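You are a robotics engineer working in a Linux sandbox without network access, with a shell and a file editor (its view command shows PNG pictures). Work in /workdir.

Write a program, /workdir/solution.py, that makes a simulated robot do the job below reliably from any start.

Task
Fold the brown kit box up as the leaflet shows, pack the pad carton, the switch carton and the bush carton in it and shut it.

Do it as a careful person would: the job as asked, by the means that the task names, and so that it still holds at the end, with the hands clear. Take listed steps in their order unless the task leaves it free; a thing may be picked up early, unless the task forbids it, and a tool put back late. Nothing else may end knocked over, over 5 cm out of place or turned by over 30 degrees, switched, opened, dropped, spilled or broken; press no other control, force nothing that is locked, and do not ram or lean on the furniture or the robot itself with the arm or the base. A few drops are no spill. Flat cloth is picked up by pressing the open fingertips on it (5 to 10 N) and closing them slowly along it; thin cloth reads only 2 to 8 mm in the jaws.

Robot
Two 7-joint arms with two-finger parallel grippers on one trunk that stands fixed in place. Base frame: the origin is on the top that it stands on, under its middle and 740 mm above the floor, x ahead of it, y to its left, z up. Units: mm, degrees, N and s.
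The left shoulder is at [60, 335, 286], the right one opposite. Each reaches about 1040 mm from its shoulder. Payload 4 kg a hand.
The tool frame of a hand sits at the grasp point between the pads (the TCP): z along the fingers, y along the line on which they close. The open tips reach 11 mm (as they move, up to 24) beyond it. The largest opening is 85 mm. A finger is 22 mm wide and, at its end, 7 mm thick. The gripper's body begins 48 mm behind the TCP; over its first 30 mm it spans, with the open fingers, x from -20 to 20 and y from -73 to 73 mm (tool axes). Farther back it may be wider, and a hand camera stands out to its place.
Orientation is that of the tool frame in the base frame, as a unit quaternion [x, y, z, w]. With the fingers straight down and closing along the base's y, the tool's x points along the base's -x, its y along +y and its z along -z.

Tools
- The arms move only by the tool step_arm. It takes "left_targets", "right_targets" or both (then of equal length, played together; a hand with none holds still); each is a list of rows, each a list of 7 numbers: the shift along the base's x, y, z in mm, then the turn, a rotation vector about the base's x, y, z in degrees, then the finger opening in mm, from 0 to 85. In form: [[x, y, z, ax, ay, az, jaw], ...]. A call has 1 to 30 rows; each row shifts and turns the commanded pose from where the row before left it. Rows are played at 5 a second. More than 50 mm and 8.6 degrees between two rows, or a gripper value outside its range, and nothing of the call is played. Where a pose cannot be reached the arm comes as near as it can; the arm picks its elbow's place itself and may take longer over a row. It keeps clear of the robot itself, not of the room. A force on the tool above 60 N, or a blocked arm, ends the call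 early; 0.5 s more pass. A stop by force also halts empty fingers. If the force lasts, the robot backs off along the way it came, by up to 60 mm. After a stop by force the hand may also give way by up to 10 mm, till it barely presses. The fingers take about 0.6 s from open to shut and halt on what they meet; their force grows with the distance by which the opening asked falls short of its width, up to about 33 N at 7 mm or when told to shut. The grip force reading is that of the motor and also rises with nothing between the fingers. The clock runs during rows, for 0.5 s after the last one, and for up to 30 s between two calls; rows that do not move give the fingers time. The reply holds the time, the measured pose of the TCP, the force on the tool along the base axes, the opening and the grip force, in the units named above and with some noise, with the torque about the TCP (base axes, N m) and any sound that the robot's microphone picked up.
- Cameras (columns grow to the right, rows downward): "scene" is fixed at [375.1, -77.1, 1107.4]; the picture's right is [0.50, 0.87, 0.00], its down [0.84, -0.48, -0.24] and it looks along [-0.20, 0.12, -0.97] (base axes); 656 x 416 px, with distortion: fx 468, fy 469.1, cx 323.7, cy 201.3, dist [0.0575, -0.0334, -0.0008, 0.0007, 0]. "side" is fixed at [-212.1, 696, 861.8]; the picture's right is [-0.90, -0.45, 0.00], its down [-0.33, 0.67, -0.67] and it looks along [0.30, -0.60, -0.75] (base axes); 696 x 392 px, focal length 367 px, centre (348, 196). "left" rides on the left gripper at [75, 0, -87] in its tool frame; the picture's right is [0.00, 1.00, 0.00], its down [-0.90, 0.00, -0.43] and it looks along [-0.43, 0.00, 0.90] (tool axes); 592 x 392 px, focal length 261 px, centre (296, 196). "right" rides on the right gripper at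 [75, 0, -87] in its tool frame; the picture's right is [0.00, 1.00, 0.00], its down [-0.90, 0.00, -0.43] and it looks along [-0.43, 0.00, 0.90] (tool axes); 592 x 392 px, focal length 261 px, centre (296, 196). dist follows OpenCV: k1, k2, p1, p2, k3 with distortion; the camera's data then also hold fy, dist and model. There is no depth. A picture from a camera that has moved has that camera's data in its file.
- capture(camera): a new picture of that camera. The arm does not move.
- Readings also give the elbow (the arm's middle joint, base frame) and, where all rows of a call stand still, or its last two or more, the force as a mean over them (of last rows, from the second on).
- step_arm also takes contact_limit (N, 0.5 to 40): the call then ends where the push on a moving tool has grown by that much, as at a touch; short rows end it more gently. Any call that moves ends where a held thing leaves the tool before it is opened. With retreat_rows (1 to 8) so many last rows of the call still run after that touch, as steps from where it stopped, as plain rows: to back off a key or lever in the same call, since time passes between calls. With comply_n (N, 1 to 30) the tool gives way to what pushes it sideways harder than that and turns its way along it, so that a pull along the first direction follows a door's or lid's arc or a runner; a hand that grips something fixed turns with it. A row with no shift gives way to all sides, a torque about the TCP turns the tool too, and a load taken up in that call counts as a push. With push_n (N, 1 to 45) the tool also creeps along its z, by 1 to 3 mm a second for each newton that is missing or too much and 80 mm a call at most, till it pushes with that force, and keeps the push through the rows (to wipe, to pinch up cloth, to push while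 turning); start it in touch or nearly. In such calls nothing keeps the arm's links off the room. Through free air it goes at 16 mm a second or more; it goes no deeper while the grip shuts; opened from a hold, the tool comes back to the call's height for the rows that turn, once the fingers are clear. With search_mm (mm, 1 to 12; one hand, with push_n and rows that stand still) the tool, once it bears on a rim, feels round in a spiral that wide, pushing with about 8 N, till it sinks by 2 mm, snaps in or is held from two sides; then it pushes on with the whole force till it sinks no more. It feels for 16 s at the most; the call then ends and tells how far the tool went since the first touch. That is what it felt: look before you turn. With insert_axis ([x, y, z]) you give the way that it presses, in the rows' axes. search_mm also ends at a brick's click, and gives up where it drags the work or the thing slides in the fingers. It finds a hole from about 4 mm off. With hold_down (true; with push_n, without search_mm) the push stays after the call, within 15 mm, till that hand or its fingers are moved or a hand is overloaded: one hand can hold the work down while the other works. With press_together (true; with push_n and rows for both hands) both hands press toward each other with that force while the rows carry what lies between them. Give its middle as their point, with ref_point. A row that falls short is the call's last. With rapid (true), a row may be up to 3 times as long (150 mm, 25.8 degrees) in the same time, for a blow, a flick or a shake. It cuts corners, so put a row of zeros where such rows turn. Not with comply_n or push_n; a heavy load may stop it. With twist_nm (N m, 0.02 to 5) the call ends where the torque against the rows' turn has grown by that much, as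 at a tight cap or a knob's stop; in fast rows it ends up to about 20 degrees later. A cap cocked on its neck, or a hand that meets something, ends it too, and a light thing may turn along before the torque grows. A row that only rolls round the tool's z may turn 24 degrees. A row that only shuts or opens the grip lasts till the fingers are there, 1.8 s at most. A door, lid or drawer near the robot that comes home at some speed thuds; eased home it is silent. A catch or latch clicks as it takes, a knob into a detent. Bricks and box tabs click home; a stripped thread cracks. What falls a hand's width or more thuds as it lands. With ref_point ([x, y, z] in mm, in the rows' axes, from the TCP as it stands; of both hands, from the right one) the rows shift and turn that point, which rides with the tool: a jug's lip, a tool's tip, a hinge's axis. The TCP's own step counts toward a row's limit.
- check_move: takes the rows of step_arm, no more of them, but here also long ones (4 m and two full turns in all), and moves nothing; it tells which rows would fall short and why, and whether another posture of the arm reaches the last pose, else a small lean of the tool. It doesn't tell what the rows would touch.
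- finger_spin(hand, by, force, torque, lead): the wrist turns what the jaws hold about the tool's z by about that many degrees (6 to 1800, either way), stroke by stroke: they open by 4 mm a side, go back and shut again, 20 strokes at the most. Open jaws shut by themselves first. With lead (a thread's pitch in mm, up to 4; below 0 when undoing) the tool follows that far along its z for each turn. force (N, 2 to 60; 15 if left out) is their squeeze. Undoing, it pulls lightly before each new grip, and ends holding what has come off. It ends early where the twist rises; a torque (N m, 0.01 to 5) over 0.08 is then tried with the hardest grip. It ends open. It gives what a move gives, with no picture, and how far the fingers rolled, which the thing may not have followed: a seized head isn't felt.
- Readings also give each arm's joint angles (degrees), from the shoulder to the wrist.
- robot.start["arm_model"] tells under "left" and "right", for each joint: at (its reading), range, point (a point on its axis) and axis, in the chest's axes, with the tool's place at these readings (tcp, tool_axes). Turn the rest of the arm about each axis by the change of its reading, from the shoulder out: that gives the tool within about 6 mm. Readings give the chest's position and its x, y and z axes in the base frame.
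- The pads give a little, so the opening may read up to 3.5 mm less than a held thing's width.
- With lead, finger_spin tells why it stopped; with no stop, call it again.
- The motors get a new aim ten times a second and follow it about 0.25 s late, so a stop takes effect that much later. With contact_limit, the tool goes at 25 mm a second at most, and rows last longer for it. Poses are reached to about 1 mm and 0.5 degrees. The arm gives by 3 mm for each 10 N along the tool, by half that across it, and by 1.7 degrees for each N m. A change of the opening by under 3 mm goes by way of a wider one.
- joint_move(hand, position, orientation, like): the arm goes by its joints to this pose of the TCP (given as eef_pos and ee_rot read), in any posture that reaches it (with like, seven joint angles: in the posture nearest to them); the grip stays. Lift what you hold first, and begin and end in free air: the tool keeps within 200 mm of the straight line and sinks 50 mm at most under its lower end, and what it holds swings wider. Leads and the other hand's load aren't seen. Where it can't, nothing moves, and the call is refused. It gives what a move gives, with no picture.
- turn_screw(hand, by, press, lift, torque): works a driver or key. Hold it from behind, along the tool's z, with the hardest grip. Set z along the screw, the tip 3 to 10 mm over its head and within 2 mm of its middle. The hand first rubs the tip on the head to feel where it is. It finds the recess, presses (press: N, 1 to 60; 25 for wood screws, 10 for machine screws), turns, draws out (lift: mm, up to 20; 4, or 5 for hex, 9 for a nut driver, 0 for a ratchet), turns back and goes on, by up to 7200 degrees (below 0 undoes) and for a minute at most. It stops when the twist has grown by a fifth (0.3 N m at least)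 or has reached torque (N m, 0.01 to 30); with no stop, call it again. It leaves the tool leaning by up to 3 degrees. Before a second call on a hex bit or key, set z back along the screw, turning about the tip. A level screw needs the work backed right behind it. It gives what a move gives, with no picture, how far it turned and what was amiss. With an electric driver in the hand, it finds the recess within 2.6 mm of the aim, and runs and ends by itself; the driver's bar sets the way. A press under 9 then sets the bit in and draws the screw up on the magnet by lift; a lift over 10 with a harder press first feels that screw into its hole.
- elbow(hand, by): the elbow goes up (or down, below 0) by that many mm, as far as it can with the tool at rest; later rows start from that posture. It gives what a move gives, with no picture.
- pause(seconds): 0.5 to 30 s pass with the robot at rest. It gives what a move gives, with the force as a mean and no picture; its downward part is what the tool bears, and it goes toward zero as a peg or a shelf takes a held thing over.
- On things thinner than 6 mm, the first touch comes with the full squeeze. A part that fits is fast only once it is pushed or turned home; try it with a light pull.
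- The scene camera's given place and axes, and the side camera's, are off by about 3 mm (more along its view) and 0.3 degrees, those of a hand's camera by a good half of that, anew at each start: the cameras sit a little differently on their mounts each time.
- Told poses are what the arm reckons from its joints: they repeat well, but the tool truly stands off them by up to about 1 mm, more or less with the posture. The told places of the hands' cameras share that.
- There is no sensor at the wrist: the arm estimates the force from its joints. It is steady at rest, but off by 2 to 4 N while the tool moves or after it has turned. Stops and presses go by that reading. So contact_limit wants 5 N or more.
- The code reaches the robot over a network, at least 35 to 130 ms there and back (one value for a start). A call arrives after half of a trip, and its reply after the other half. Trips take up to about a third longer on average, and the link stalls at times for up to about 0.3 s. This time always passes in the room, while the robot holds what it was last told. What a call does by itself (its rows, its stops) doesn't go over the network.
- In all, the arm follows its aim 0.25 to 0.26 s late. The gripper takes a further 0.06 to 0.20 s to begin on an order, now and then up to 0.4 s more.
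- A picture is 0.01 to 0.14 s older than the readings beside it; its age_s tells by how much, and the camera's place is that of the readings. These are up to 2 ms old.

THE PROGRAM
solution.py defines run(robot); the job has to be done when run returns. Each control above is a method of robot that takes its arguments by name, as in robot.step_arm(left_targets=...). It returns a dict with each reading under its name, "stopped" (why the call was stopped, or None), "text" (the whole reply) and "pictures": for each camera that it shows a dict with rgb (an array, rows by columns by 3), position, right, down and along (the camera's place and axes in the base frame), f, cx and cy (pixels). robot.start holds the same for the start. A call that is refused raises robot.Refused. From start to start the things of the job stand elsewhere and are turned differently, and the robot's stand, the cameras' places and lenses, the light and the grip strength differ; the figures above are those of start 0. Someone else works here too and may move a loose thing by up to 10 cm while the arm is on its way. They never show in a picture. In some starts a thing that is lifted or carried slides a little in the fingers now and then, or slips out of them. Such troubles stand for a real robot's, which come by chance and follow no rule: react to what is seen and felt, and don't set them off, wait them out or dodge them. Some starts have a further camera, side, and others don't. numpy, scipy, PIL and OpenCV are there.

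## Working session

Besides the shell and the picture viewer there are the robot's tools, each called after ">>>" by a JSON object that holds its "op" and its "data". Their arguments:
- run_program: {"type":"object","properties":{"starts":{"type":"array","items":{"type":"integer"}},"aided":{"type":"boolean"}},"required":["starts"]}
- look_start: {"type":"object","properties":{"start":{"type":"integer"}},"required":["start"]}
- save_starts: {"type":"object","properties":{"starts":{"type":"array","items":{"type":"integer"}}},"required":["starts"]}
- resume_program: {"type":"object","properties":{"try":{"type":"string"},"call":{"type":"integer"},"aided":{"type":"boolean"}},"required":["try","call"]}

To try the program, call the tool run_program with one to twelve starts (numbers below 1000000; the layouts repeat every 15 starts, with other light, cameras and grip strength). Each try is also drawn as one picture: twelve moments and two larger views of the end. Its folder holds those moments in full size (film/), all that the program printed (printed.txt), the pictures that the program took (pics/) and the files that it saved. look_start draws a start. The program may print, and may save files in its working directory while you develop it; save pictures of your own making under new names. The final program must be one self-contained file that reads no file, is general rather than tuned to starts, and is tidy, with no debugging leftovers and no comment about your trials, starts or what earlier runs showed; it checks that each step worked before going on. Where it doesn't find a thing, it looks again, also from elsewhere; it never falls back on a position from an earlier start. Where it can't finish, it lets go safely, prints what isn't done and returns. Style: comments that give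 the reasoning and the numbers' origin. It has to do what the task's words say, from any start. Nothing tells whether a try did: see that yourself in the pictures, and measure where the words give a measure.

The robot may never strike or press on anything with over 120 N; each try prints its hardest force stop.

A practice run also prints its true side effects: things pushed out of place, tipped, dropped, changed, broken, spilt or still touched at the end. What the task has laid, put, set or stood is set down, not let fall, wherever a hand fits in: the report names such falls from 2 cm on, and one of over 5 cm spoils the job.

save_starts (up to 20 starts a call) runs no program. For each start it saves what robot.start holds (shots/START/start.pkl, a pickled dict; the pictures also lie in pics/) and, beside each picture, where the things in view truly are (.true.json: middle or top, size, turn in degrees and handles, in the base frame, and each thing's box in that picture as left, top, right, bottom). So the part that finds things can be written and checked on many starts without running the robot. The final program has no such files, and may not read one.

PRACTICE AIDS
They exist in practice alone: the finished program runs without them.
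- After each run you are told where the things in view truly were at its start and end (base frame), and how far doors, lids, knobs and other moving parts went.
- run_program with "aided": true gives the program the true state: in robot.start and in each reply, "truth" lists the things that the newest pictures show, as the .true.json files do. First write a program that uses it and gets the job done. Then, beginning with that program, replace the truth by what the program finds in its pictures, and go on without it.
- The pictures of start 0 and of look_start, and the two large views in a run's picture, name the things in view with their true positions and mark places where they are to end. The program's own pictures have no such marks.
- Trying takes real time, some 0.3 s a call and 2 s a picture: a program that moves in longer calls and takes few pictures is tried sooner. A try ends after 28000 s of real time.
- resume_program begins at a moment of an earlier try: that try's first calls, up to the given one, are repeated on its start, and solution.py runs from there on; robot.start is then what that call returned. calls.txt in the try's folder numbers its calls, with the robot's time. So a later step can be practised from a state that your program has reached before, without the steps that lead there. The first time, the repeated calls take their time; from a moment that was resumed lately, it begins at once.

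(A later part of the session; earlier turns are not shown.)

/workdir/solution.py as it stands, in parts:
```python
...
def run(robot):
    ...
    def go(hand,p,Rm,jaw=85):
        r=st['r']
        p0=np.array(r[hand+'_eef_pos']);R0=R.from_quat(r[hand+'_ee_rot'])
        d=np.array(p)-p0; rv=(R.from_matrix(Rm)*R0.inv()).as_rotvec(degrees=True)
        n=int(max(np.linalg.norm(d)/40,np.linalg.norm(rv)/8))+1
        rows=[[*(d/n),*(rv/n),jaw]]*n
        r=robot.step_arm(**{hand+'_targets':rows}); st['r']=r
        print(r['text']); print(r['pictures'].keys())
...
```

>>> {"op": "run_program", "data": {"starts": [7], "aided": true}}

```text
start 7: the program ran to its end; ended at 11 s after 10 calls; force stops 1, the hardest at 64 N; side effects: none; picture: runs/002_start7/film.png
truly, at the start (base frame, mm): brown kit box middle [300.0, 343.0, 2.0], turned 154.0 degrees; pad carton middle [535.0, 515.0, 10.0], turned -132.0 degrees; brown kit box inside top [300.0, 342.0, 3.0], turned 154.0 degrees; switch carton middle [350.0, 633.0, 13.0], turned -20.0 degrees; bush carton middle [431.0, 579.0, 10.0], turned -130.0 degrees; leaflet middle [503.0, 133.0, 133.0], turned -126.0 degrees; brown kit box left lid wing middle [302.0, 92.0, 2.0], turned to 0.0 degrees (shut 90.0, open 0.0); brown kit box left back ear middle [361.0, 188.0, 2.0], turned to 0.0 degrees (shut 90.0, open 0.0); brown kit box lid middle [202.0, 145.0, 2.0], turned to 0.0 degrees (shut 90.0, open 0.0); brown kit box inner wall middle [377.0, 498.0, 2.0], turned to -0.0 degrees (shut 90.0, open 0.0); brown kit box lid flap middle [156.0, 52.0, 2.0], turned to 0.0 degrees (shut 90.0, open 0.0); brown kit box wall top middle [364.0, 472.0, 2.0], turned to -0.0 degrees (shut 90.0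, open 0.0); brown kit box front wall middle [351.0, 445.0, 2.0], turned to -0.0 degrees (shut 90.0, open 0.0); brown kit box back wall middle [250.0, 242.0, 2.0], turned to -0.0 degrees (shut 90.0, open 0.0); brown kit box right front ear middle [240.0, 499.0, 2.0], turned to -0.0 degrees (shut 90.0, open 0.0); brown kit box left side middle [411.0, 289.0, 2.0], turned to 0.0 degrees (shut 90.0, open 0.0)
truly, at the end (base frame, mm): brown kit box middle [300.0, 343.0, 2.0], turned 154.0 degrees; pad carton middle [535.0, 515.0, 10.0], turned -132.0 degrees; brown kit box inside top [300.0, 342.0, 3.0], turned 154.0 degrees; switch carton middle [350.0, 633.0, 13.0], turned -20.0 degrees; bush carton middle [431.0, 579.0, 10.0], turned -130.0 degrees; leaflet middle [503.0, 133.0, 133.0], turned -126.0 degrees; brown kit box left side middle [411.0, 289.0, 2.0], turned to 0.0 degrees (shut 90.0, open 0.0); brown kit box left lid wing middle [302.0, 92.0, 2.0], turned to 0.0 degrees (shut 90.0, open 0.0); brown kit box left front ear middle [460.0, 390.0, 2.0], turned to -0.0 degrees (shut 90.0, open 0.0); brown kit box left back ear middle [361.0, 188.0, 2.0], turned to 0.0 degrees (shut 90.0, open 0.0); brown kit box lid flap middle [156.0, 52.0, 2.0], turned to 0.0 degrees (shut 90.0, open 0.0); brown kit box lid middle [202.0, 145.0, 2.0], turned to 0.0 degrees (shut 90.0, open 0.0); brown kit box front wall middle [351.0, 445.0, 2.0], turned to -0.0 degrees (shut 90.0, open 0.0); brown kit box wall top middle [364.0, 472.0, 2.0], turned to -0.0 degrees (shut 90.0, open 0.0); brown kit box back wall middle [250.0, 242.0, 2.0], turned to -0.0 degrees (shut 90.0, open 0.0); brown kit box inner wall middle [377.0, 498.0, 2.0], turned to -0.0 degrees (shut 90.0, open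 0.0)
truly, parts that move: brown kit box left lid wing turns from 90 (shut) to 0 (open) degrees: 0 at the start, 0 to 0 on the way, 0 at the end; brown kit box left back ear turns from 90 (shut) to 0 (open) degrees: 0 at the start, 0 to 0 on the way, 0 at the end; brown kit box lid turns from 90 (shut) to 0 (open) degrees: 0 at the start, 0 to 0 on the way, 0 at the end; brown kit box inner wall turns from 90 (shut) to 0 (open) degrees: -0 at the start, -0 to -0 on the way, -0 at the end; brown kit box lid flap turns from 90 (shut) to 0 (open) degrees: 0 at the start, 0 to 0 on the way, 0 at the end; brown kit box wall top turns from 90 (shut) to 0 (open) degrees: -0 at the start, -0 to -0 on the way, -0 at the end; brown kit box front wall turns from 90 (shut) to 0 (open) degrees: -0 at the start, -0 to -0 on the way, -0 at the end; brown kit box back wall turns from 90 (shut) to 0 (open) degrees: -0 at the start, -0 to -0 on the way, -0 at the end
, 1.0, 0.004, 0.002]
right_wrist_force: [-24.3, -25.8, 2.5]
right_ft_torque: [1.6, -1.37, 0.43]
right_width: 84.4
right_finger_force: 0.0
right_joint angles: [46.8, 21.5, 0.0, 94.7, -0.2, 63.4, 133.9]
right_elbow: [169.0, -222.1, 677.1]
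left joints allow a turn about the tool's z of: [160.0, 0.0]
chest position: [0.2, 0.1, 285.7]
chest axes: [[1.0, 0.0, 0.0], [0.0, 1.0, 0.0], [0.0, 0.0, 1.0]]
dict_keys([])
taken dict_keys(['stopped', 'text', 'taken', 'truth', 'pictures'])
[399.67069238  72.10565885 202.39613392]
time_s: 8.4
left_eef_pos: [405.7, 49.2, 239.2]
left_ee_rot: [0.276, 0.921, -0.119, 0.246]
left_wrist_force: [-0.3, -1.1, -0.5]
left_ft_torque: [0.03, -0.41, 0.28]
left_width: 85.1
left_finger_force: 0.0
left_joint angles: [63.2, 5.6, 28.8, 125.1, -19.9, 19.4, -164.9]
left_elbow: [85.1, 292.9, 703.7]
right_eef_pos: [318.6, -36.4, 215.3]
right_ee_rot: [-0.037, 0.996, -0.068, -0.032]
right_wrist_force: [-1.2, 1.5, 1.2]
right_ft_torque: [-0.3, -0.25, 0.16]
right_width: 85.1
right_finger_force: 0.0
right_joint angles: [49.5, 22.6, -1.3, 96.6, 3.2, 69.1, 132.2]
right_elbow: [168.9, -210.9, 674.1]
left joints allow a turn about the tool's z of: [360.0, -60.0]
chest position: [0.2, 0.1, 285.7]
chest axes: [[1.0, 0.0, 0.0], [0.0, 1.0, 0.0], [0.0, 0.0, 1.0]]
stops so far: 1, the hardest at 64 N
stopped in row 2 (left hand): the force on the tool passed its limit at 64 N (the readings are from after the stop) (hand on the other arm); the commanded pose is now the measured one
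dict_keys([])
taken dict_keys(['stopped', 'text', 'taken', 'truth', 'pictures'])
[528.98344788 250.08939761 202.39613392]
time_s: 10.7
left_eef_pos: [532.2, 252.0, 200.0]
left_ee_rot: [0.301, 0.915, -0.072, 0.259]
left_wrist_force: [-0.9, -2.6, 0.0]
left_ft_torque: [0.15, -0.51, 0.04]
left_width: 84.7
left_finger_force: 0.0
left_joint angles: [-0.4, 16.4, 2.0, 119.2, -46.5, 25.7, -102.0]
left_elbow: [179.0, 335.8, 689.0]
right_eef_pos: [319.0, -35.5, 215.3]
right_ee_rot: [-0.031, 0.996, -0.07, -0.043]
right_wrist_force: [-0.9, 0.6, -0.9]
right_ft_torque: [-0.15, -0.23, 0.25]
right_width: 85.1
right_finger_force: 0.0
right_joint angles: [48.9, 23.3, -1.3, 95.5, 2.3, 70.4, 132.4]
right_elbow: [173.1, -207.8, 672.0]
left joints allow a turn about the tool's z of: [360.0, -80.0]
chest position: [0.2, 0.1, 285.7]
chest axes: [[1.0, 0.0, 0.0], [0.0, 1.0, 0.0], [0.0, 0.0, 1.0]]
stops so far: 1, the hardest at 64 N
dict_keys([])
taken dict_keys(['stopped', 'text', 'taken', 'truth', 'pictures'])
```

```bash
cd /workdir; ls runs/002_start7 runs/002_start7/*/; cat runs/002_start7/calls.txt | cut -c1-200; grep -v "^left_\|^right_\|^chest" runs/002_start7/printed.txt | cut -c1-400; python3 -c "
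import cv2,numpy as np,glob
f=sorted(glob.glob('runs/002_start7/pics/*left.png'))
print(f)
ims=[cv2.resize(cv2.imread(x),None,fx=1.6,fy=1.6,interpolation=cv2.INTER_CUBIC) for x in f[-5:]]
cv2.imwrite('tmp/a.jpg',np.vstack([np.hstack(ims[0:2]),np.hstack(ims[2:4])]))
"
```

```text
runs/002_start7:
calls.txt
film
film.png
pics
printed.txt
solution.py

runs/002_start7/film/:
00_0s.png
01_0s.png
02_0s.png
03_7s.png
04_7s.png
05_7s.png
06_7s.png
07_7s.png
08_7s.png
09_11s.png
10_11s.png
11_11s.png

runs/002_start7/pics/:
000_left.json
000_left.png
000_right.json
000_right.png
000_scene.json
000_scene.png
000_side.json
000_side.png
002_left.json
002_left.png
004_left.json
004_left.png
007_left.json
007_left.png
009_left.json
009_left.png
011_left.json
011_left.png
1 2.9 s step_arm
2 3.0 s capture
3 4.6 s step_arm
4 4.7 s capture
5 7.0 s step_arm
6 7.1 s capture
7 8.4 s step_arm
8 8.6 s capture
9 10.7 s step_arm
10 10.8 s capture
[397.79424681 209.43645388 258.83842026]
time_s: 2.9
left joints allow a turn about the tool's z of: [310.0, -50.0]
dict_keys([])
taken dict_keys(['stopped', 'text', 'taken', 'truth', 'pictures'])
[559.82700434 227.68024213 261.10307367]
time_s: 4.6
left joints allow a turn about the tool's z of: [360.0, -50.0]
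dict_keys([])
taken dict_keys(['stopped', 'text', 'taken', 'truth', 'pictures'])
[430.51424884  49.69650337 261.10307367]
time_s: 7.0
left joints allow a turn about the tool's z of: [160.0, 0.0]
dict_keys([])
taken dict_keys(['stopped', 'text', 'taken', 'truth', 'pictures'])
[399.67069238  72.10565885 202.39613392]
time_s: 8.4
left joints allow a turn about the tool's z of: [360.0, -60.0]
stops so far: 1, the hardest at 64 N
stopped in row 2 (left hand): the force on the tool passed its limit at 64 N (the readings are from after the stop) (hand on the other arm); the commanded pose is now the measured one
dict_keys([])
taken dict_keys(['stopped', 'text', 'taken', 'truth', 'pictures'])
[528.98344788 250.08939761 202.39613392]
time_s: 10.7
left joints allow a turn about the tool's z of: [360.0, -80.0]
stops so far: 1, the hardest at 64 N
dict_keys([])
taken dict_keys(['stopped', 'text', 'taken', 'truth', 'pictures'])
['runs/002_start7/pics/000_left.png', 'runs/002_start7/pics/002_left.png', 'runs/002_start7/pics/004_left.png', 'runs/002_start7/pics/007_left.png', 'runs/002_start7/pics/009_left.png', 'runs/002_start7/pics/011_left.png']
```

View /workdir/tmp/a.jpg

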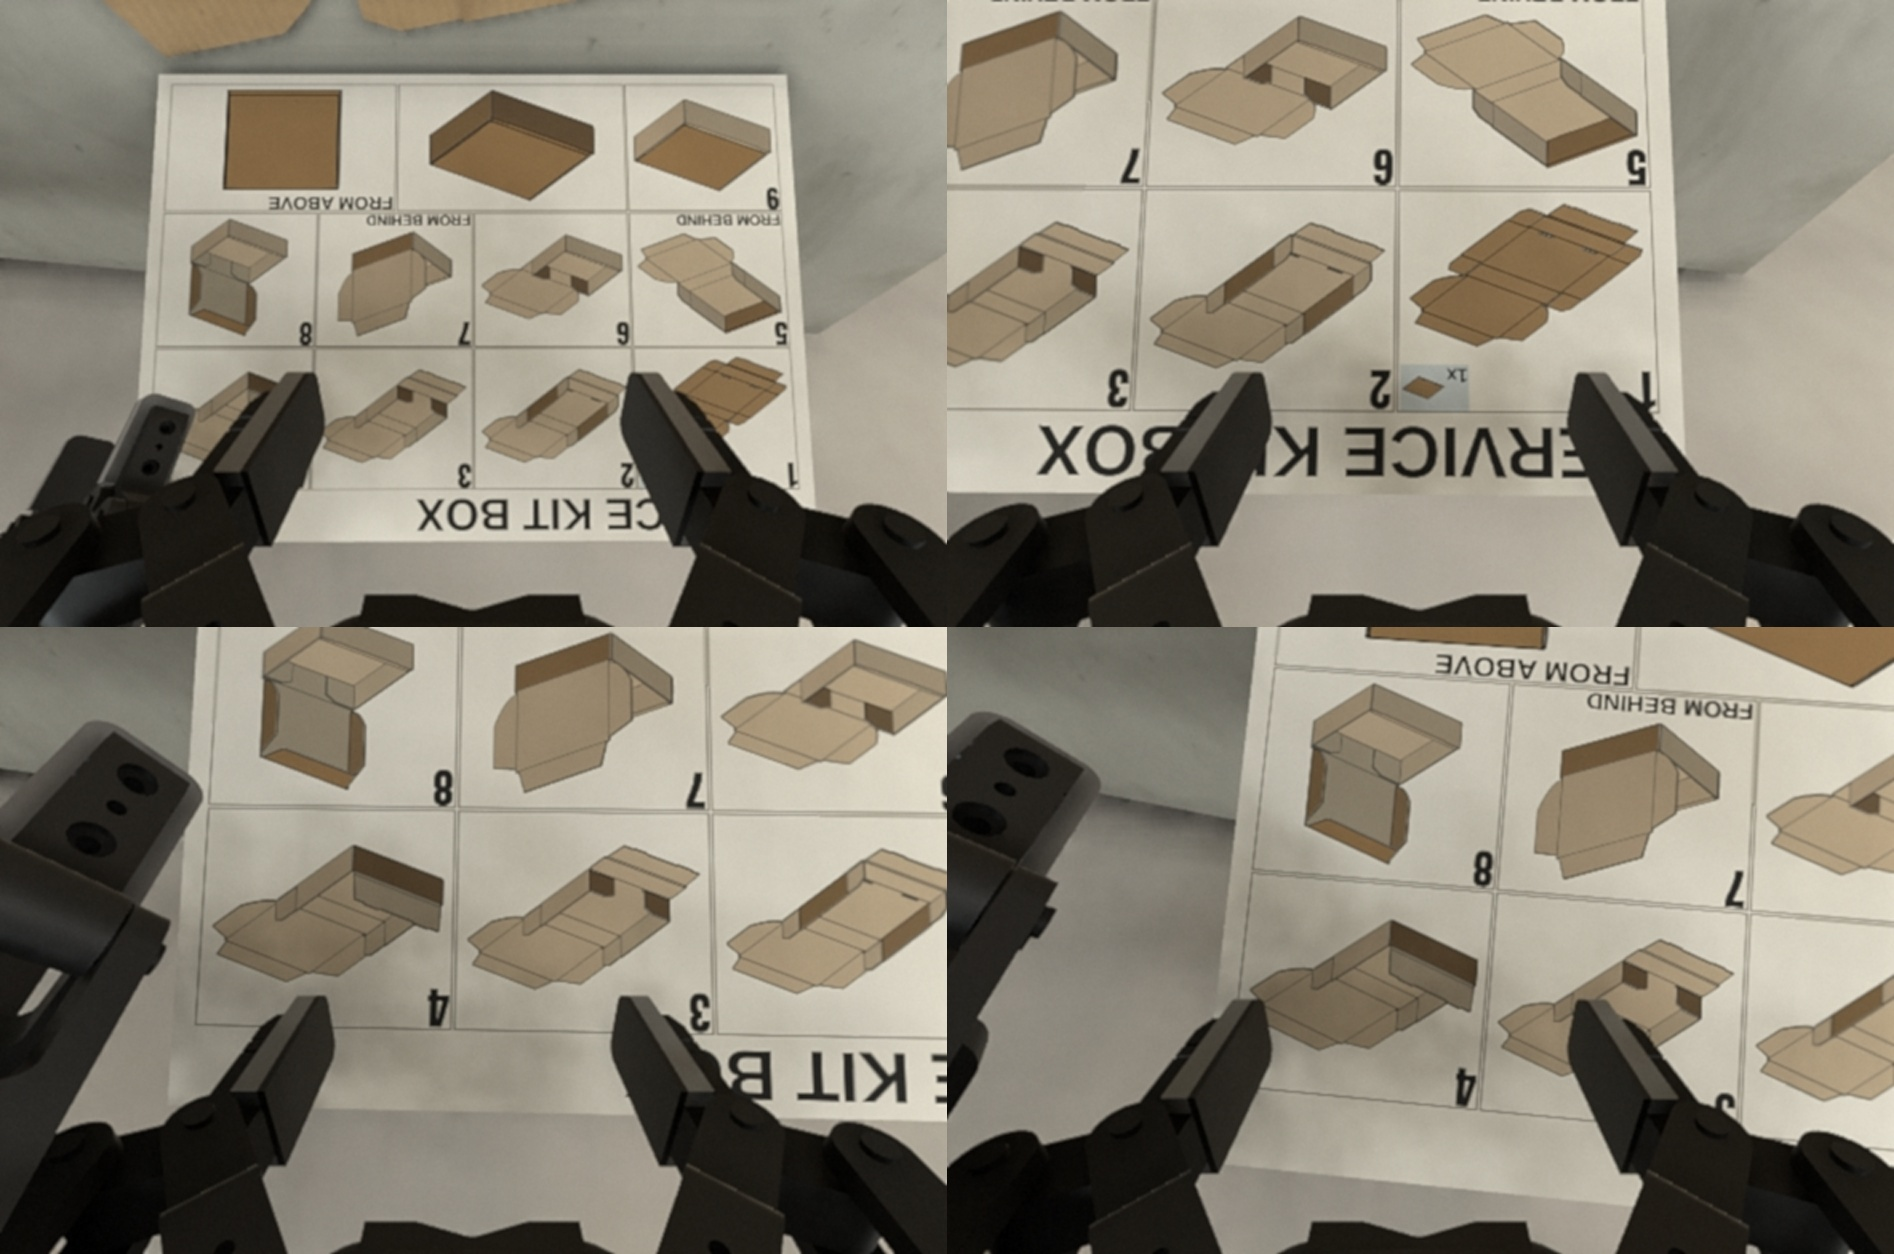

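```bash
cd /workdir; python3 -c "
import cv2,numpy as np,glob
d='runs/002_start7/pics/'
def c(f,x0,y0,x1,y1):
    im=cv2.imread(d+f)[y0:y1,x0:x1][::-1,::-1]
    return cv2.resize(im,(500,450),interpolation=cv2.INTER_CUBIC)
a=[c('004_left.png',285,115,440,255),c('007_left.png',125,115,285,255),c('004_left.png',285,0,440,125),c('004_left.png',125,0,285,125),c('009_left.png',195,30,350,165),c('002_left.png',390,50,490,135)]
cv2.imwrite('tmp/a.jpg',np.vstack([np.hstack(a[:3]),np.hstack(a[3:])]))
"
python3 - <<'E'
import json,glob,os,numpy as np
acc={}
for i in range(15):
    if not os.path.exists(f'/workdir/shots/{i}'): continue
    th={}
    for f in glob.glob(f'/workdir/shots/{i}/pics/*.true.json'):
        for t in json.load(open(f))['things']: th[t['name']]=t
    b=th['brown kit box']; a=np.radians(b['yaw']); c=np.array(b['centre'][:2])
    for k in ['brown kit box lid flap','brown kit box lid','brown kit box inner wall']:
        if k in th:
            v=np.array(th[k]['centre'][:2])-c; a=np.arctan2(v[1],v[0])+(np.pi/2 if 'inner' in k else -np.pi/2); break
    M=np.array([[np.cos(a),np.sin(a)],[-np.sin(a),np.cos(a)]])
    f=lambda p:np.round(M@(np.array(p[:2])-c)).astype(int).tolist()
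    print(i,'c',c,'yaw %.1f'%np.degrees(a),'| L',f([60,330]),'R',f([60,-330]),'post',f([0,0]),'|',[f(th[k+' carton']['centre']) for k in('pad','switch','bush')], (f(th['leaflet']['centre']),round(th['leaflet']['yaw']-np.degrees(a))%360) if 'leaflet' in th else '')
    for n,t in th.items():
        if 'pivot' in t: acc.setdefault(n,[]).append(np.r_[M@(np.array(t['pivot'][:2])-c),M@(np.array(t['centre'][:2])-c)])
for n,v in acc.items(): print(n,np.round(np.median(v,0),1),len(v))
E
```

```text
0 c [ 52. 162.] yaw -4.0 | L [-4, 168] R [42, -490] post [-41, -165] | [[-3, -349], [154, -213], [111, -324]] 
1 c [284. 333.] yaw 121.8 | L [115, 192] R [-446, 539] post [-134, 417] | [[139, -233], [47, -357], [238, -192]] ([-289, -55], 90)
2 c [ 145. -140.] yaw 1.6 | L [-72, 472] R [-90, -188] post [-141, 144] | [[-122, -421], [27, -279], [22, -412]] 
3 c [223. 270.] yaw 136.4 | L [159, 69] R [-296, 547] post [-25, 349] | [[31, -303], [185, -172], [123, -299]] ([-254, 42], 90)
5 c [260. 400.] yaw 151.7 | L [143, 157] R [-171, 737] post [39, 475] | [[-247, -138], [-151, -208], [-42, -359]] ([-269, 201], 77)
6 c [269. 377.] yaw 132.2 | L [106, 186] R [-384, 630] post [-99, 452] | [[-118, -324], [107, -240], [-21, -271]] ([-309, 130], 81)
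7 c [300. 343.] yaw -206.3 | L [209, 118] R [-83, 710] post [117, 440] | [[-134, -258], [84, -282], [-13, -270]] ([-275, 98], 80)
8 c [190. 145.] yaw -23.8 | L [-194, 117] R [73, -487] post [-115, -209] | [[131, -367], [103, -249], [188, -204]] 
9 c [203. 127.] yaw -9.4 | L [-174, 177] R [-67, -474] post [-180, -158] | [[-149, -264], [-22, -348], [107, -254]] 
10 c [ 55. 159.] yaw 3.0 | L [14, 171] R [-21, -489] post [-63, -156] | [[10, -271], [83, -342], [149, -209]] 
11 c [314. 388.] yaw 107.9 | L [23, 260] R [-605, 462] post [-273, 418] | [[90, -331], [308, -186], [197, -185]] ([-331, -91], 119)
12 c [102. 167.] yaw -5.0 | L [-56, 159] R [1, -499] post [-87, -175] | [[-27, -283], [67, -374], [140, -257]] 
13 c [206. 135.] yaw -12.5 | L [-185, 159] R [-42, -486] post [-172, -176] | [[-50, -357], [21, -239], [86, -320]] 
14 c [259. 337.] yaw -224.8 | L [136, 145] R [-329, 613] post [-54, 422] | [[-58, -381], [165, -230], [70, -268]] ([-312, 104], 73)
brown kit box right side [ 96.3  -0.2 123.3  -0.2] 10
brown kit box right front ear [ 123.6  -83.4  123.1 -112.6] 14
brown kit box right back ear [123.7  83.2 123.2 112.6] 8
brown kit box inner wall [  -0.2 -146.4   -0.  -172.6] 9
brown kit box wall top [ 0.000e+00 -1.396e+02 -1.000e-01 -1.430e+02] 11
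brown kit box front wall [-1.000e-01 -8.640e+01 -1.000e-01 -1.134e+02] 11
brown kit box left back ear [-123.7   83.1 -123.1  112.5] 10
brown kit box left side [-9.670e+01 -0.000e+00 -1.231e+02 -1.000e-01] 8
brown kit box left lid wing [ -92.3  221.3 -112.6  224.8] 9
brown kit box left front ear [-123.8  -83.  -123.  -112.5] 6
brown kit box back wall [-1.000e-01  8.690e+01  1.000e-01  1.132e+02] 10
brown kit box right lid wing [ 92.1 221.5 112.9 224.9] 6
brown kit box lid [ -0.  139.8   0.  221. ] 6
brown kit box lid flap [-2.000e-01  3.027e+02  0.000e+00  3.247e+02] 5
```

View /workdir/tmp/a.jpg

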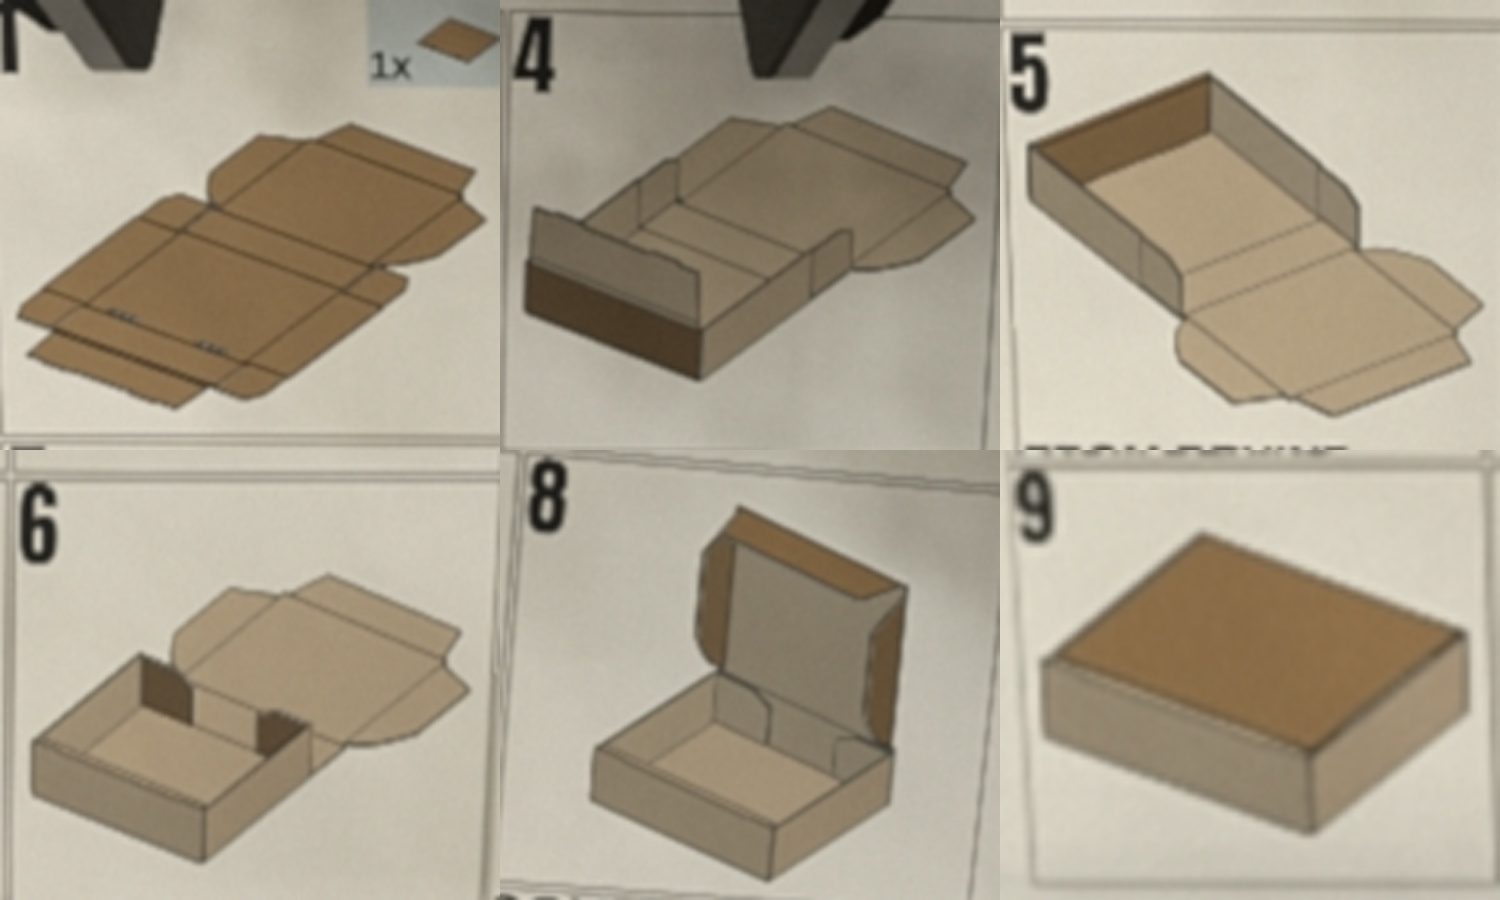

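```bash
cd /workdir
which gcc g++ cc clang; python3 -c "
import numpy,scipy,cv2;print(numpy.__version__,scipy.__version__,cv2.__version__)
import importlib
for m in ['matplotlib','numba','mujoco','torch','sklearn']:
    print(m, importlib.util.find_spec(m) is not None)
"
cat > vis.py <<'E'
import numpy as np,cv2,json
def proj(c,P):
    d=np.asarray(P,float)-np.array(c['position']);z=d@np.array(c['along'])
    x=d@np.array(c['right'])/z;y=d@np.array(c['down'])/z
    if c.get('dist') is not None:
        k1,k2,p1,p2,k3=c['dist'];r2=np.minimum(x*x+y*y,1.5);k=1+k1*r2+k2*r2**2+k3*r2**3
        x,y=x*k+2*p1*x*y+p2*(r2+2*x*x),y*k+p1*(r2+2*y*y)+2*p2*x*y
    o=np.stack([c['f']*x+c['cx'],c.get('fy',c['f'])*y+c['cy']],-1)
    o[z<=0]=-1e4
    return o
def load(f):
    c=json.load(open(f.replace('.png','.json')));c['rgb']=cv2.imread(f)[...,::-1].copy();return c
def rect(c,org,ex,ey,w,h):
    j,i=np.meshgrid(np.arange(w),np.arange(h))
    P=np.array(org,float)+j[...,None]*np.array(ex)+i[...,None]*np.array(ey)
    uv=proj(c,P).astype(np.float32)
    return cv2.remap(c['rgb'],uv[...,0],uv[...,1],cv2.INTER_CUBIC)[...,::-1].copy()
def sheet(ims,n,out):
    ims=list(ims);h=max(i.shape[0] for i in ims);w=max(i.shape[1] for i in ims)
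    ims=[cv2.copyMakeBorder(i,0,h-i.shape[0],0,w-i.shape[1],0) for i in ims]
    while len(ims)%n: ims.append(ims[0]*0)
    cv2.imwrite(out,np.vstack([np.hstack(ims[i:i+n]) for i in range(0,len(ims),n)]))
E
python3 - <<'E'
import sys;sys.path.insert(0,'/workdir')
from vis import *
import pickle,os
ims=[]
for i in [0,2,8,9,10,12,13,1,3,5,6,7,11,14]:
    s=pickle.load(open(f'/workdir/shots/{i}/start.pkl','rb'))
    k=4.5
    im=rect(s['pictures']['scene'],[950,1100,0],[0,-k,0],[-k,0,0],440,310)
    f=lambda x,y:(int((1100-y)/k),int((950-x)/k))
    for y,c in((330,(255,0,0)),(-330,(0,0,255))):
        for r in(46,240,720): cv2.circle(im,f(60,y),int(r/k),c,1)
    cv2.putText(im,str(i),(5,25),0,.8,(0,255,255),2)
    ims.append(im)
sheet(ims,4,'/workdir/tmp/a.jpg')
E
```

```text
2.3.5 1.16.1 4.12.0
matplotlib False
numba False
mujoco True
torch False
sklearn Falsewhich: no gcc in (/usr/local/sbin:/usr/local/bin:/usr/sbin:/usr/bin:/sbin:/bin)
which: no g++ in (/usr/local/sbin:/usr/local/bin:/usr/sbin:/usr/bin:/sbin:/bin)
which: no cc in (/usr/local/sbin:/usr/local/bin:/usr/sbin:/usr/bin:/sbin:/bin)
which: no clang in (/usr/local/sbin:/usr/local/bin:/usr/sbin:/usr/bin:/sbin:/bin)
```

View /workdir/tmp/a.jpg

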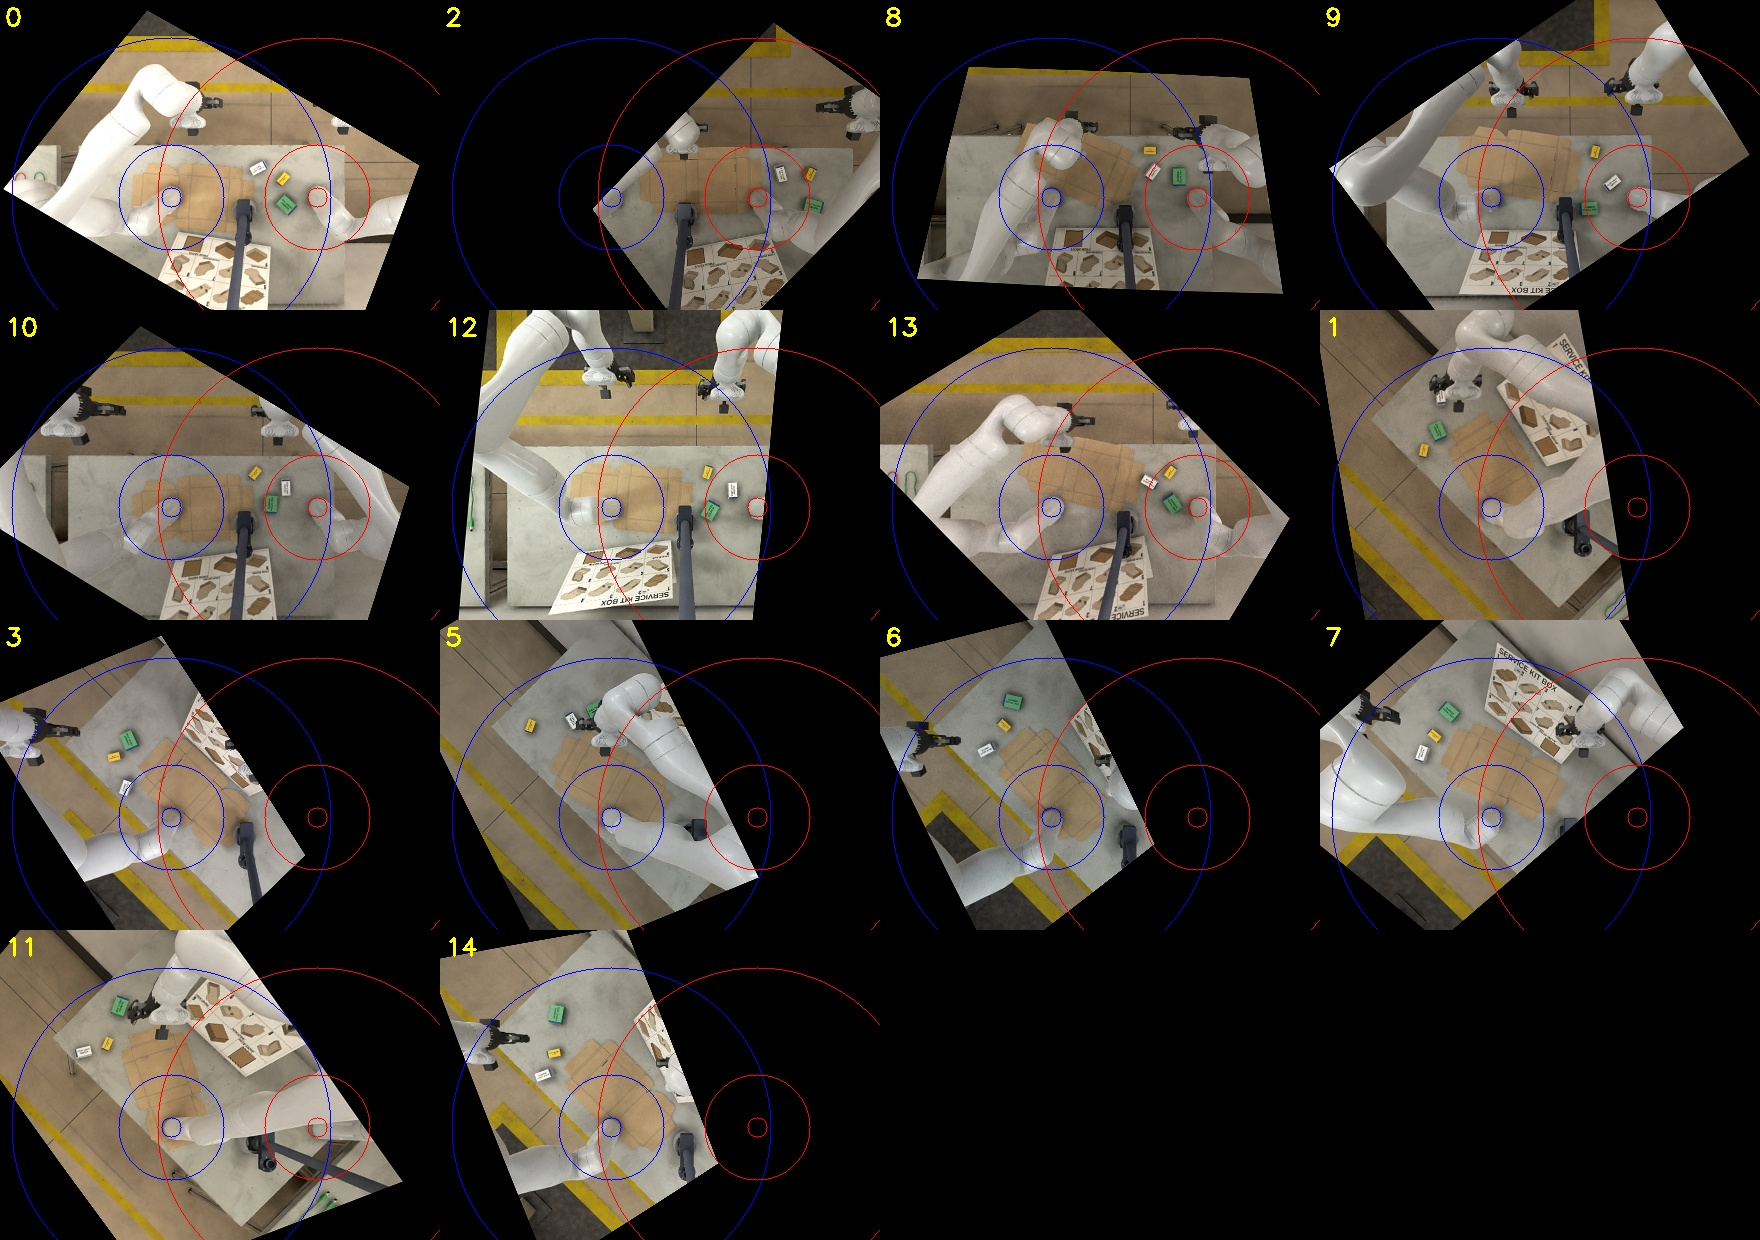

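```bash
cd /workdir; python3 -c "import mujoco;print(mujoco.__version__)"; cat > dev.py <<'E'
import numpy as np, pickle, json, time
from scipy.spatial.transform import Rotation as Rot
def unit(v):
    v=np.array(v,float); return v/np.linalg.norm(v)
def frame(z,x):
    z=unit(z); x=np.array(x,float); x=unit(x-z*(x@z)); return np.c_[x,np.cross(z,x),z]
class Dev:
    def __init__(s,robot):
        s.robot=robot; s.r=robot.start; s.cmd={}; s.jaw={}; s.log=open('log.txt','w'); s.th={}
        if 'left_eef_pos' not in s.r: s.r=robot.pause(seconds=0.5)
        for h in('left','right'): s.sync(h); s.jaw[h]=float(np.clip(s.r[h+'_width'],0,85))
        s.truth(robot.start)
    def p(s,*a): print(*a,file=s.log); s.log.flush()
    def truth(s,r):
        t=r.get('truth') or []
        if isinstance(t,dict): t=t['things']
        for x in t: s.th[x['name'].replace('brown kit box ','')]=x
        return {x['name'].replace('brown kit box ',''):x for x in t}
    def setbox(s):
        b=s.th['brown kit box']; s.c=np.array([*b['centre'][:2],0.]); s.B=Rot.from_euler('z',b['yaw'],degrees=True).as_matrix()
    def W(s,p): return s.c+s.B@np.array(p,float)
    def sync(s,h): s.cmd[h]=(np.array(s.r[h+'_eef_pos']),Rot.from_quat(s.r[h+'_ee_rot']).as_matrix())
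    def look(s,*cams):
        t={}
        for c in cams: t.update(s.truth(s.robot.capture(camera=c)))
        s.p('  LOOK',{k:v['now'] for k,v in t.items() if 'now' in v},[(t[k]['centre'],t[k]['yaw'],t[k]['tilt']) for k in t if k=='brown kit box'])
    def show(s,h,tag=''):
        r=s.r; B=getattr(s,'B',np.eye(3)); c=getattr(s,'c',np.zeros(3))
        extra=[l for l in r['text'].split('\n') if not l.startswith(('left_','right_','chest','time_s','left joints','right joints'))]
        s.p(tag,'t',r['time_s'],h,np.round(B.T@(np.array(r[h+'_eef_pos'])-c),1),'err',np.round(B.T@(np.array(r[h+'_eef_pos'])-s.cmd[h][0]),1),'F',np.round(B.T@np.array(r[h+'_wrist_force']),1),'w',r[h+'_width'],'q',np.round(r[h+'_joint angles']).astype(int).tolist(),extra)
    def go(s,tag='',v=40,w=8,wait=0,left=None,right=None,**kw):
        """left/right: list of (p,R,jaw) in base frame"""
        paths={h:P for h,P in(('left',left),('right',right)) if P}
        rows={h:[] for h in paths}
        for k in range(len(next(iter(paths.values())))):
            d={}
            for h,P in paths.items():
                p,Rm,j=P[k]; d[h]=(np.array(p)-s.cmd[h][0],Rot.from_matrix(Rm@s.cmd[h][1].T).as_rotvec(degrees=True),s.jaw[h],j); s.cmd[h]=(np.array(p,float),Rm); s.jaw[h]=j
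            n=int(max(max(np.linalg.norm(a)/v,np.linalg.norm(b)/w) for a,b,_,_ in d.values()))+1
            for h,(a,b,j0,j) in d.items(): rows[h]+=[[*map(float,a/n),*map(float,b/n),float(j0+(j-j0)*(i+1)/n)] for i in range(n)]
        for h in rows: rows[h]+=[[0]*6+[float(s.jaw[h])]]*wait
        N=len(next(iter(rows.values())))
        for i in range(0,N,30):
            s.r=s.robot.step_arm(**{h+'_targets':x[i:i+30] for h,x in rows.items()},**kw)
            if s.r['stopped']: break
        for h in paths: s.show(h,tag)
        if s.r['stopped'] or 'push_n' in kw:
            for h in paths: s.sync(h)
        return s.r
    def jm(s,h,p,Rm,like=None):
        kw={'like':[float(x) for x in like]} if like is not None else {}
        s.r=s.robot.joint_move(hand=h,position=[float(x) for x in p],orientation=Rot.from_matrix(Rm).as_quat().tolist(),**kw); s.cmd[h]=(np.array(p,float),Rm); s.show(h,'jm')
    def tip(s,p,z,x,jaw=0,side=0):
        """pose (base) that puts the fingertip (middle, or one pad for side=+-1) at box point p"""
        Rm=s.B@frame(z,x); dy=37-(85-jaw)/2; L=11+np.sqrt(57.5**2-dy**2)-44
        return (s.W(p)-Rm@np.array([0,side*(jaw/2+3.5),L]),Rm,jaw)
E
cat > e.py <<'E'
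def run(robot):
    d=Dev(robot); d.setbox(); D=[0,0,-1]
    d.go('park',left=[([400,480,350],d.cmd['left'][1],85)])
    X=[1,0,0]
    X=[0,-1,0]
    d.go('over',right=[([300,0,250],d.tip([0,0,0],D,X)[1],60),d.tip([40,0,150],D,X,60)])
    d.look('right')
    d.go('down',right=[d.tip([40,0,12],D,X,60)])
    d.go('touch',right=[d.tip([40,0,-5],D,X,60)],contact_limit=6)
    for z in(2,0,-2): d.go('press',right=[d.tip([40,0,z],D,X,60)],wait=3)
    for u in(50,60,80,120):
        d.go('drag',right=[d.tip([u,0,-2],D,X,60)],v=8,wait=2)
    d.look('right','scene')
    d.go('up',right=[d.tip([120,0,150],D,X,60)])
E
cat dev.py e.py > solution.py
```

```text
3.10.0
```

>>> {"op": "run_program", "data": {"starts": [0], "aided": true}}

```text
start 0: the program ran to its end; ended at 23 s after 15 calls; force stops 0; side effects: none; picture: runs/003_start0/film.png
truly, at the start (base frame, mm): brown kit box middle [52.0, 162.0, 2.0], turned -4.0 degrees; pad carton middle [25.0, -186.0, 10.0], turned 47.0 degrees; brown kit box inside top [52.0, 163.0, 3.0], turned -4.0 degrees; switch carton middle [191.0, -61.0, 13.0], turned 117.0 degrees; bush carton middle [140.0, -169.0, 10.0], turned -41.0 degrees; brown kit box right side middle [175.0, 152.0, 2.0], turned to 0.0 degrees (shut 90.0, open 0.0); brown kit box right front ear middle [166.0, 40.0, 2.0], turned to -0.0 degrees (shut 90.0, open 0.0); brown kit box right back ear middle [183.0, 265.0, 2.0], turned to 0.0 degrees (shut 90.0, open 0.0)
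truly, at the end (base frame, mm): brown kit box middle [101.0, 159.0, 2.0], turned -3.0 degrees; pad carton middle [25.0, -186.0, 10.0], turned 47.0 degrees; brown kit box inside top [101.0, 160.0, 3.0], turned -3.0 degrees; switch carton middle [208.0, -66.0, 13.0], turned 102.0 degrees; bush carton middle [140.0, -169.0, 10.0], turned -41.0 degrees; brown kit box right side middle [224.0, 153.0, 2.0], turned to 0.0 degrees (shut 90.0, open 0.0); brown kit box right front ear middle [219.0, 41.0, 2.0], turned to 0.0 degrees (shut 90.0, open 0.0); brown kit box right back ear middle [229.0, 266.0, 2.0], turned to 0.1 degrees (shut 90.0, open 0.0); brown kit box front wall middle [96.0, 45.0, 2.0], turned to 0.1 degrees (shut 90.0, open 0.0); brown kit box back wall middle [106.0, 272.0, 2.0], turned to -0.0 degrees (shut 90.0, open 0.0); brown kit box wall top middle [94.0, 16.0, 2.0], turned to 0.0 degrees (shut 90.0, open 0.0); brown kit box inner wall middle [93.0, -14.0, 2.0], turned to 0.0 degrees (shut 90.0, open 0.0); brown kit box left side middle [-22.0, 164.0, 2.0], turned to 0.0 degrees (shut 90.0, open 0.0); brown kit box left front ear middle [-27.0, 52.0, 2.0], turned to 0.0 degrees (shut 90.0, open 0.0); brown kit box left back ear middle [-17.0, 276.0, 2.0], turned to 0.1 degrees (shut 90.0, open 0.0); brown kit box right lid wing middle [223.0, 378.0, 2.0], turned to 0.1 degrees (shut 90.0, open 0.0)
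truly, parts that move: brown kit box right side turns from 90 (shut) to 0 (open) degrees: 0 at the start, 0 to 0 on the way, 0 at the end; brown kit box right front ear turns from 90 (shut) to 0 (open) degrees: -0 at the start, -0 to -0 on the way, 0 at the end; brown kit box right back ear turns from 90 (shut) to 0 (open) degrees: 0 at the start, 0 to 0.1 on the way, 0.1 at the end; brown kit box right lid wing turns from 90 (shut) to 0 (open) degrees: 0 at the start, 0 to 0.1 on the way, 0.1 at the end; brown kit box back wall turns from 90 (shut) to 0 (open) degrees: -0 at the start, -0 to -0 on the way, -0 at the end; brown kit box front wall turns from 90 (shut) to 0 (open) degrees: -0 at the start, -0 to 0.1 on the way, 0.1 at the end; brown kit box wall top turns from 90 (shut) to 0 (open) degrees: -0 at the start, -0 to -0 on the way, 0 at the end; brown kit box left side turns from 90 (shut) to 0 (open) degrees: 0 at the start, 0 to 0 on the way, 0 at the end
```

```bash
cd /workdir; cat $(ls -d runs/* | tail -1)/log.txt
```

```text
park t 3.6 left [324.9 340.6 350. ] err [-0.  -0.9  0. ] F [0.9 1.4 0.7] w 85.2 q [-78, 27, -83, 88, 26, 89, 175] []
over t 7.8 right [ 4.030e+01 -1.000e-01  1.682e+02] err [ 0.3 -0.1 -0.8] F [ 2.7 -2.4  1. ] w 60.4 q [50, 54, -73, 88, 52, 78, 138] []
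  LOOK {'right side': 0.0, 'back wall': -0.0, 'front wall': -0.0, 'right back ear': 0.0, 'right front ear': -0.0, 'wall top': -0.0, 'left side': 0.0, 'inner wall': -0.0, 'left back ear': 0.0, 'left front ear': -0.0, 'lid': 0.0} [([52.0, 162.0, 2.0], -4.0, 0)]
down t 9.5 right [40.3 -0.8 31. ] err [ 0.3 -0.8 -0. ] F [ 1.  -1.7  0.4] w 60.4 q [52, 64, -64, 96, 64, 64, 130] []
touch t 11.0 right [39.8  0.1 21.7] err [-0.2  0.1  7.7] F [-0.9 -0.9  1.3] w 60.4 q [52, 65, -63, 96, 65, 63, 130] ["stopped in row 1 (right hand): the force on the tool changed by as much as was asked; the commanded pose now lies on the row's line, as far along as the tool got"]
press t 12.5 right [40.7  0.  21.6] err [0.7 0.  0.6] F [-1.2 -0.3  3.2] w 60.4 q [52, 65, -63, 96, 65, 63, 130] []
press t 13.9 right [40.8  0.  21.5] err [0.8 0.  2.5] F [-0.5 -2.4  7.2] w 60.8 q [52, 65, -63, 96, 65, 63, 130] []
press t 15.3 right [40.8  0.  21.3] err [0.8 0.  4.3] F [-0.4 -3.1  9.2] w 60.8 q [52, 65, -63, 96, 65, 63, 130] []
drag t 16.7 right [49.   0.6 21.3] err [-1.   0.6  4.3] F [-2.4 -1.1  8.7] w 61.2 q [51, 65, -63, 96, 65, 63, 131] []
drag t 18.1 right [58.3  0.7 20.8] err [-1.7  0.7  3.8] F [-2.5 -1.4  9.5] w 61.6 q [50, 65, -63, 96, 65, 63, 132] []
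drag t 19.8 right [78.7  0.6 20.9] err [-1.3  0.6  3.9] F [-3.6  0.   9.3] w 61.2 q [48, 65, -63, 96, 65, 63, 135] []
drag t 22.0 right [118.4   0.7  21.1] err [-1.6  0.7  4.1] F [-3.5 -0.1 10.2] w 61.6 q [44, 65, -63, 95, 65, 63, 140] []
  LOOK {'right side': 0.0, 'right front ear': 0.0, 'right back ear': 0.1, 'front wall': 0.1, 'back wall': 0.0, 'wall top': 0.0, 'inner wall': 0.0, 'left side': 0.0, 'left front ear': 0.0, 'left back ear': 0.1, 'right lid wing': 0.1} [([100.0, 159.0, 2.0], -2.0, 0)]
up t 23.3 right [122.5  -1.3  46.7] err [   2.5   -1.3 -122.3] F [ 0.8 -1.3 -1.2] w 60.4 q [43, 63, -65, 94, 63, 66, 141] ['stopped in row 3 (right hand): the held thing left the tool; the commanded pose is now the measured one']
```

```bash
cd /workdir; python3 - <<'E'
s=open('dev.py').read()
s=s.replace("""        for i in range(0,N,30):
            s.r=s.robot.step_arm(**{h+'_targets':x[i:i+30] for h,x in rows.items()},**kw)
            if s.r['stopped']: break
""","""        for i in range(0,N,30):
            s.r=s.robot.step_arm(**{h+'_targets':x[i:i+30] for h,x in rows.items()},**kw)
            if s.r['stopped']: break
        if s.r['stopped'] and 'held thing' in s.r['text']:
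            for h in paths: s.show(h,tag); s.sync(h)
            import re
            k=int(np.searchsorted(ends,i+int(re.search(r'in row (\\d+)',s.r['text']).group(1)))); k=min(k,len(ends)-1)
            return s.go(tag+'+',v,w,wait,**{h:P[k:] for h,P in paths.items()},**kw)
""").replace("        rows={h:[] for h in paths}\n","        rows={h:[] for h in paths}; ends=[]\n").replace("for i in range(n)]\n        for h in rows","for i in range(n)]\n            ends.append(len(rows[h]))\n        for h in rows")
open('dev.py','w').write(s)
E
cat > e.py <<'E'
def run(robot):
    d=Dev(robot); d.setbox(); D=[0,0,-1]
    X=[0,-1,0]; XL=[0,1,0]
    d.go('park',left=[d.tip([150,330,230],D,[-1,0,0],85)])
    d.look('left')
    d.go('park',left=[d.tip([120,230,200],D,[-1,0,0],85)])
    d.look('left')
    d.go('park',left=[d.tip([200,300,200],D,XL,0)])
    d.go('over',right=[d.tip([50,-140,200],D,X,85)])
    d.look('right','scene')
    d.go('over',right=[d.tip([20,0,200],D,X,85)])
    d.look('right')
    Z=[-.2,.4,-1]
    d.go('down',right=[d.tip([0,-50,12],Z,X,0)])
    d.go('press',right=[d.tip([0,-50,2],Z,X,0)],v=4,wait=3)
    # right side: finger comes from outside, 45 deg
    ZL=[-1,0,-1.5]; XL=[0,1,0]
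    d.go('pre',left=[d.tip([165,40,60],ZL,XL,0),d.tip([165,40,-20],ZL,XL,0)])
    d.look('right')
    ZL=[-1,0,-.5]
    d.go('pre',left=[d.tip([165,40,-20],ZL,XL,0)],wait=3)
    d.go('in',left=[d.tip([135,40,-15],ZL,XL,0)],v=10,wait=3)
    def arc(a,r=38,o=8):
        a=np.radians(a); return [96.5+r*np.cos(a)+o*np.sin(a),40,1.5+r*np.sin(a)-o*np.cos(a)]
    for a in(30,60,90,110):
        d.go('fold%d'%a,left=[d.tip(arc(b),ZL,XL,0) for b in range(max(a-60,0),a+1,10)],v=10,wait=3)
        d.look('right')
        d.go('off',left=[d.tip(arc(b),ZL,XL,0) for b in range(a,max(a-60,-10)-1,-10)],v=10,wait=3)
        d.look('right')
    for t in(3,10,30):
        robot.pause(seconds=t); d.look('right')
E
cat dev.py e.py > solution.py
```

```text
(no output)
```

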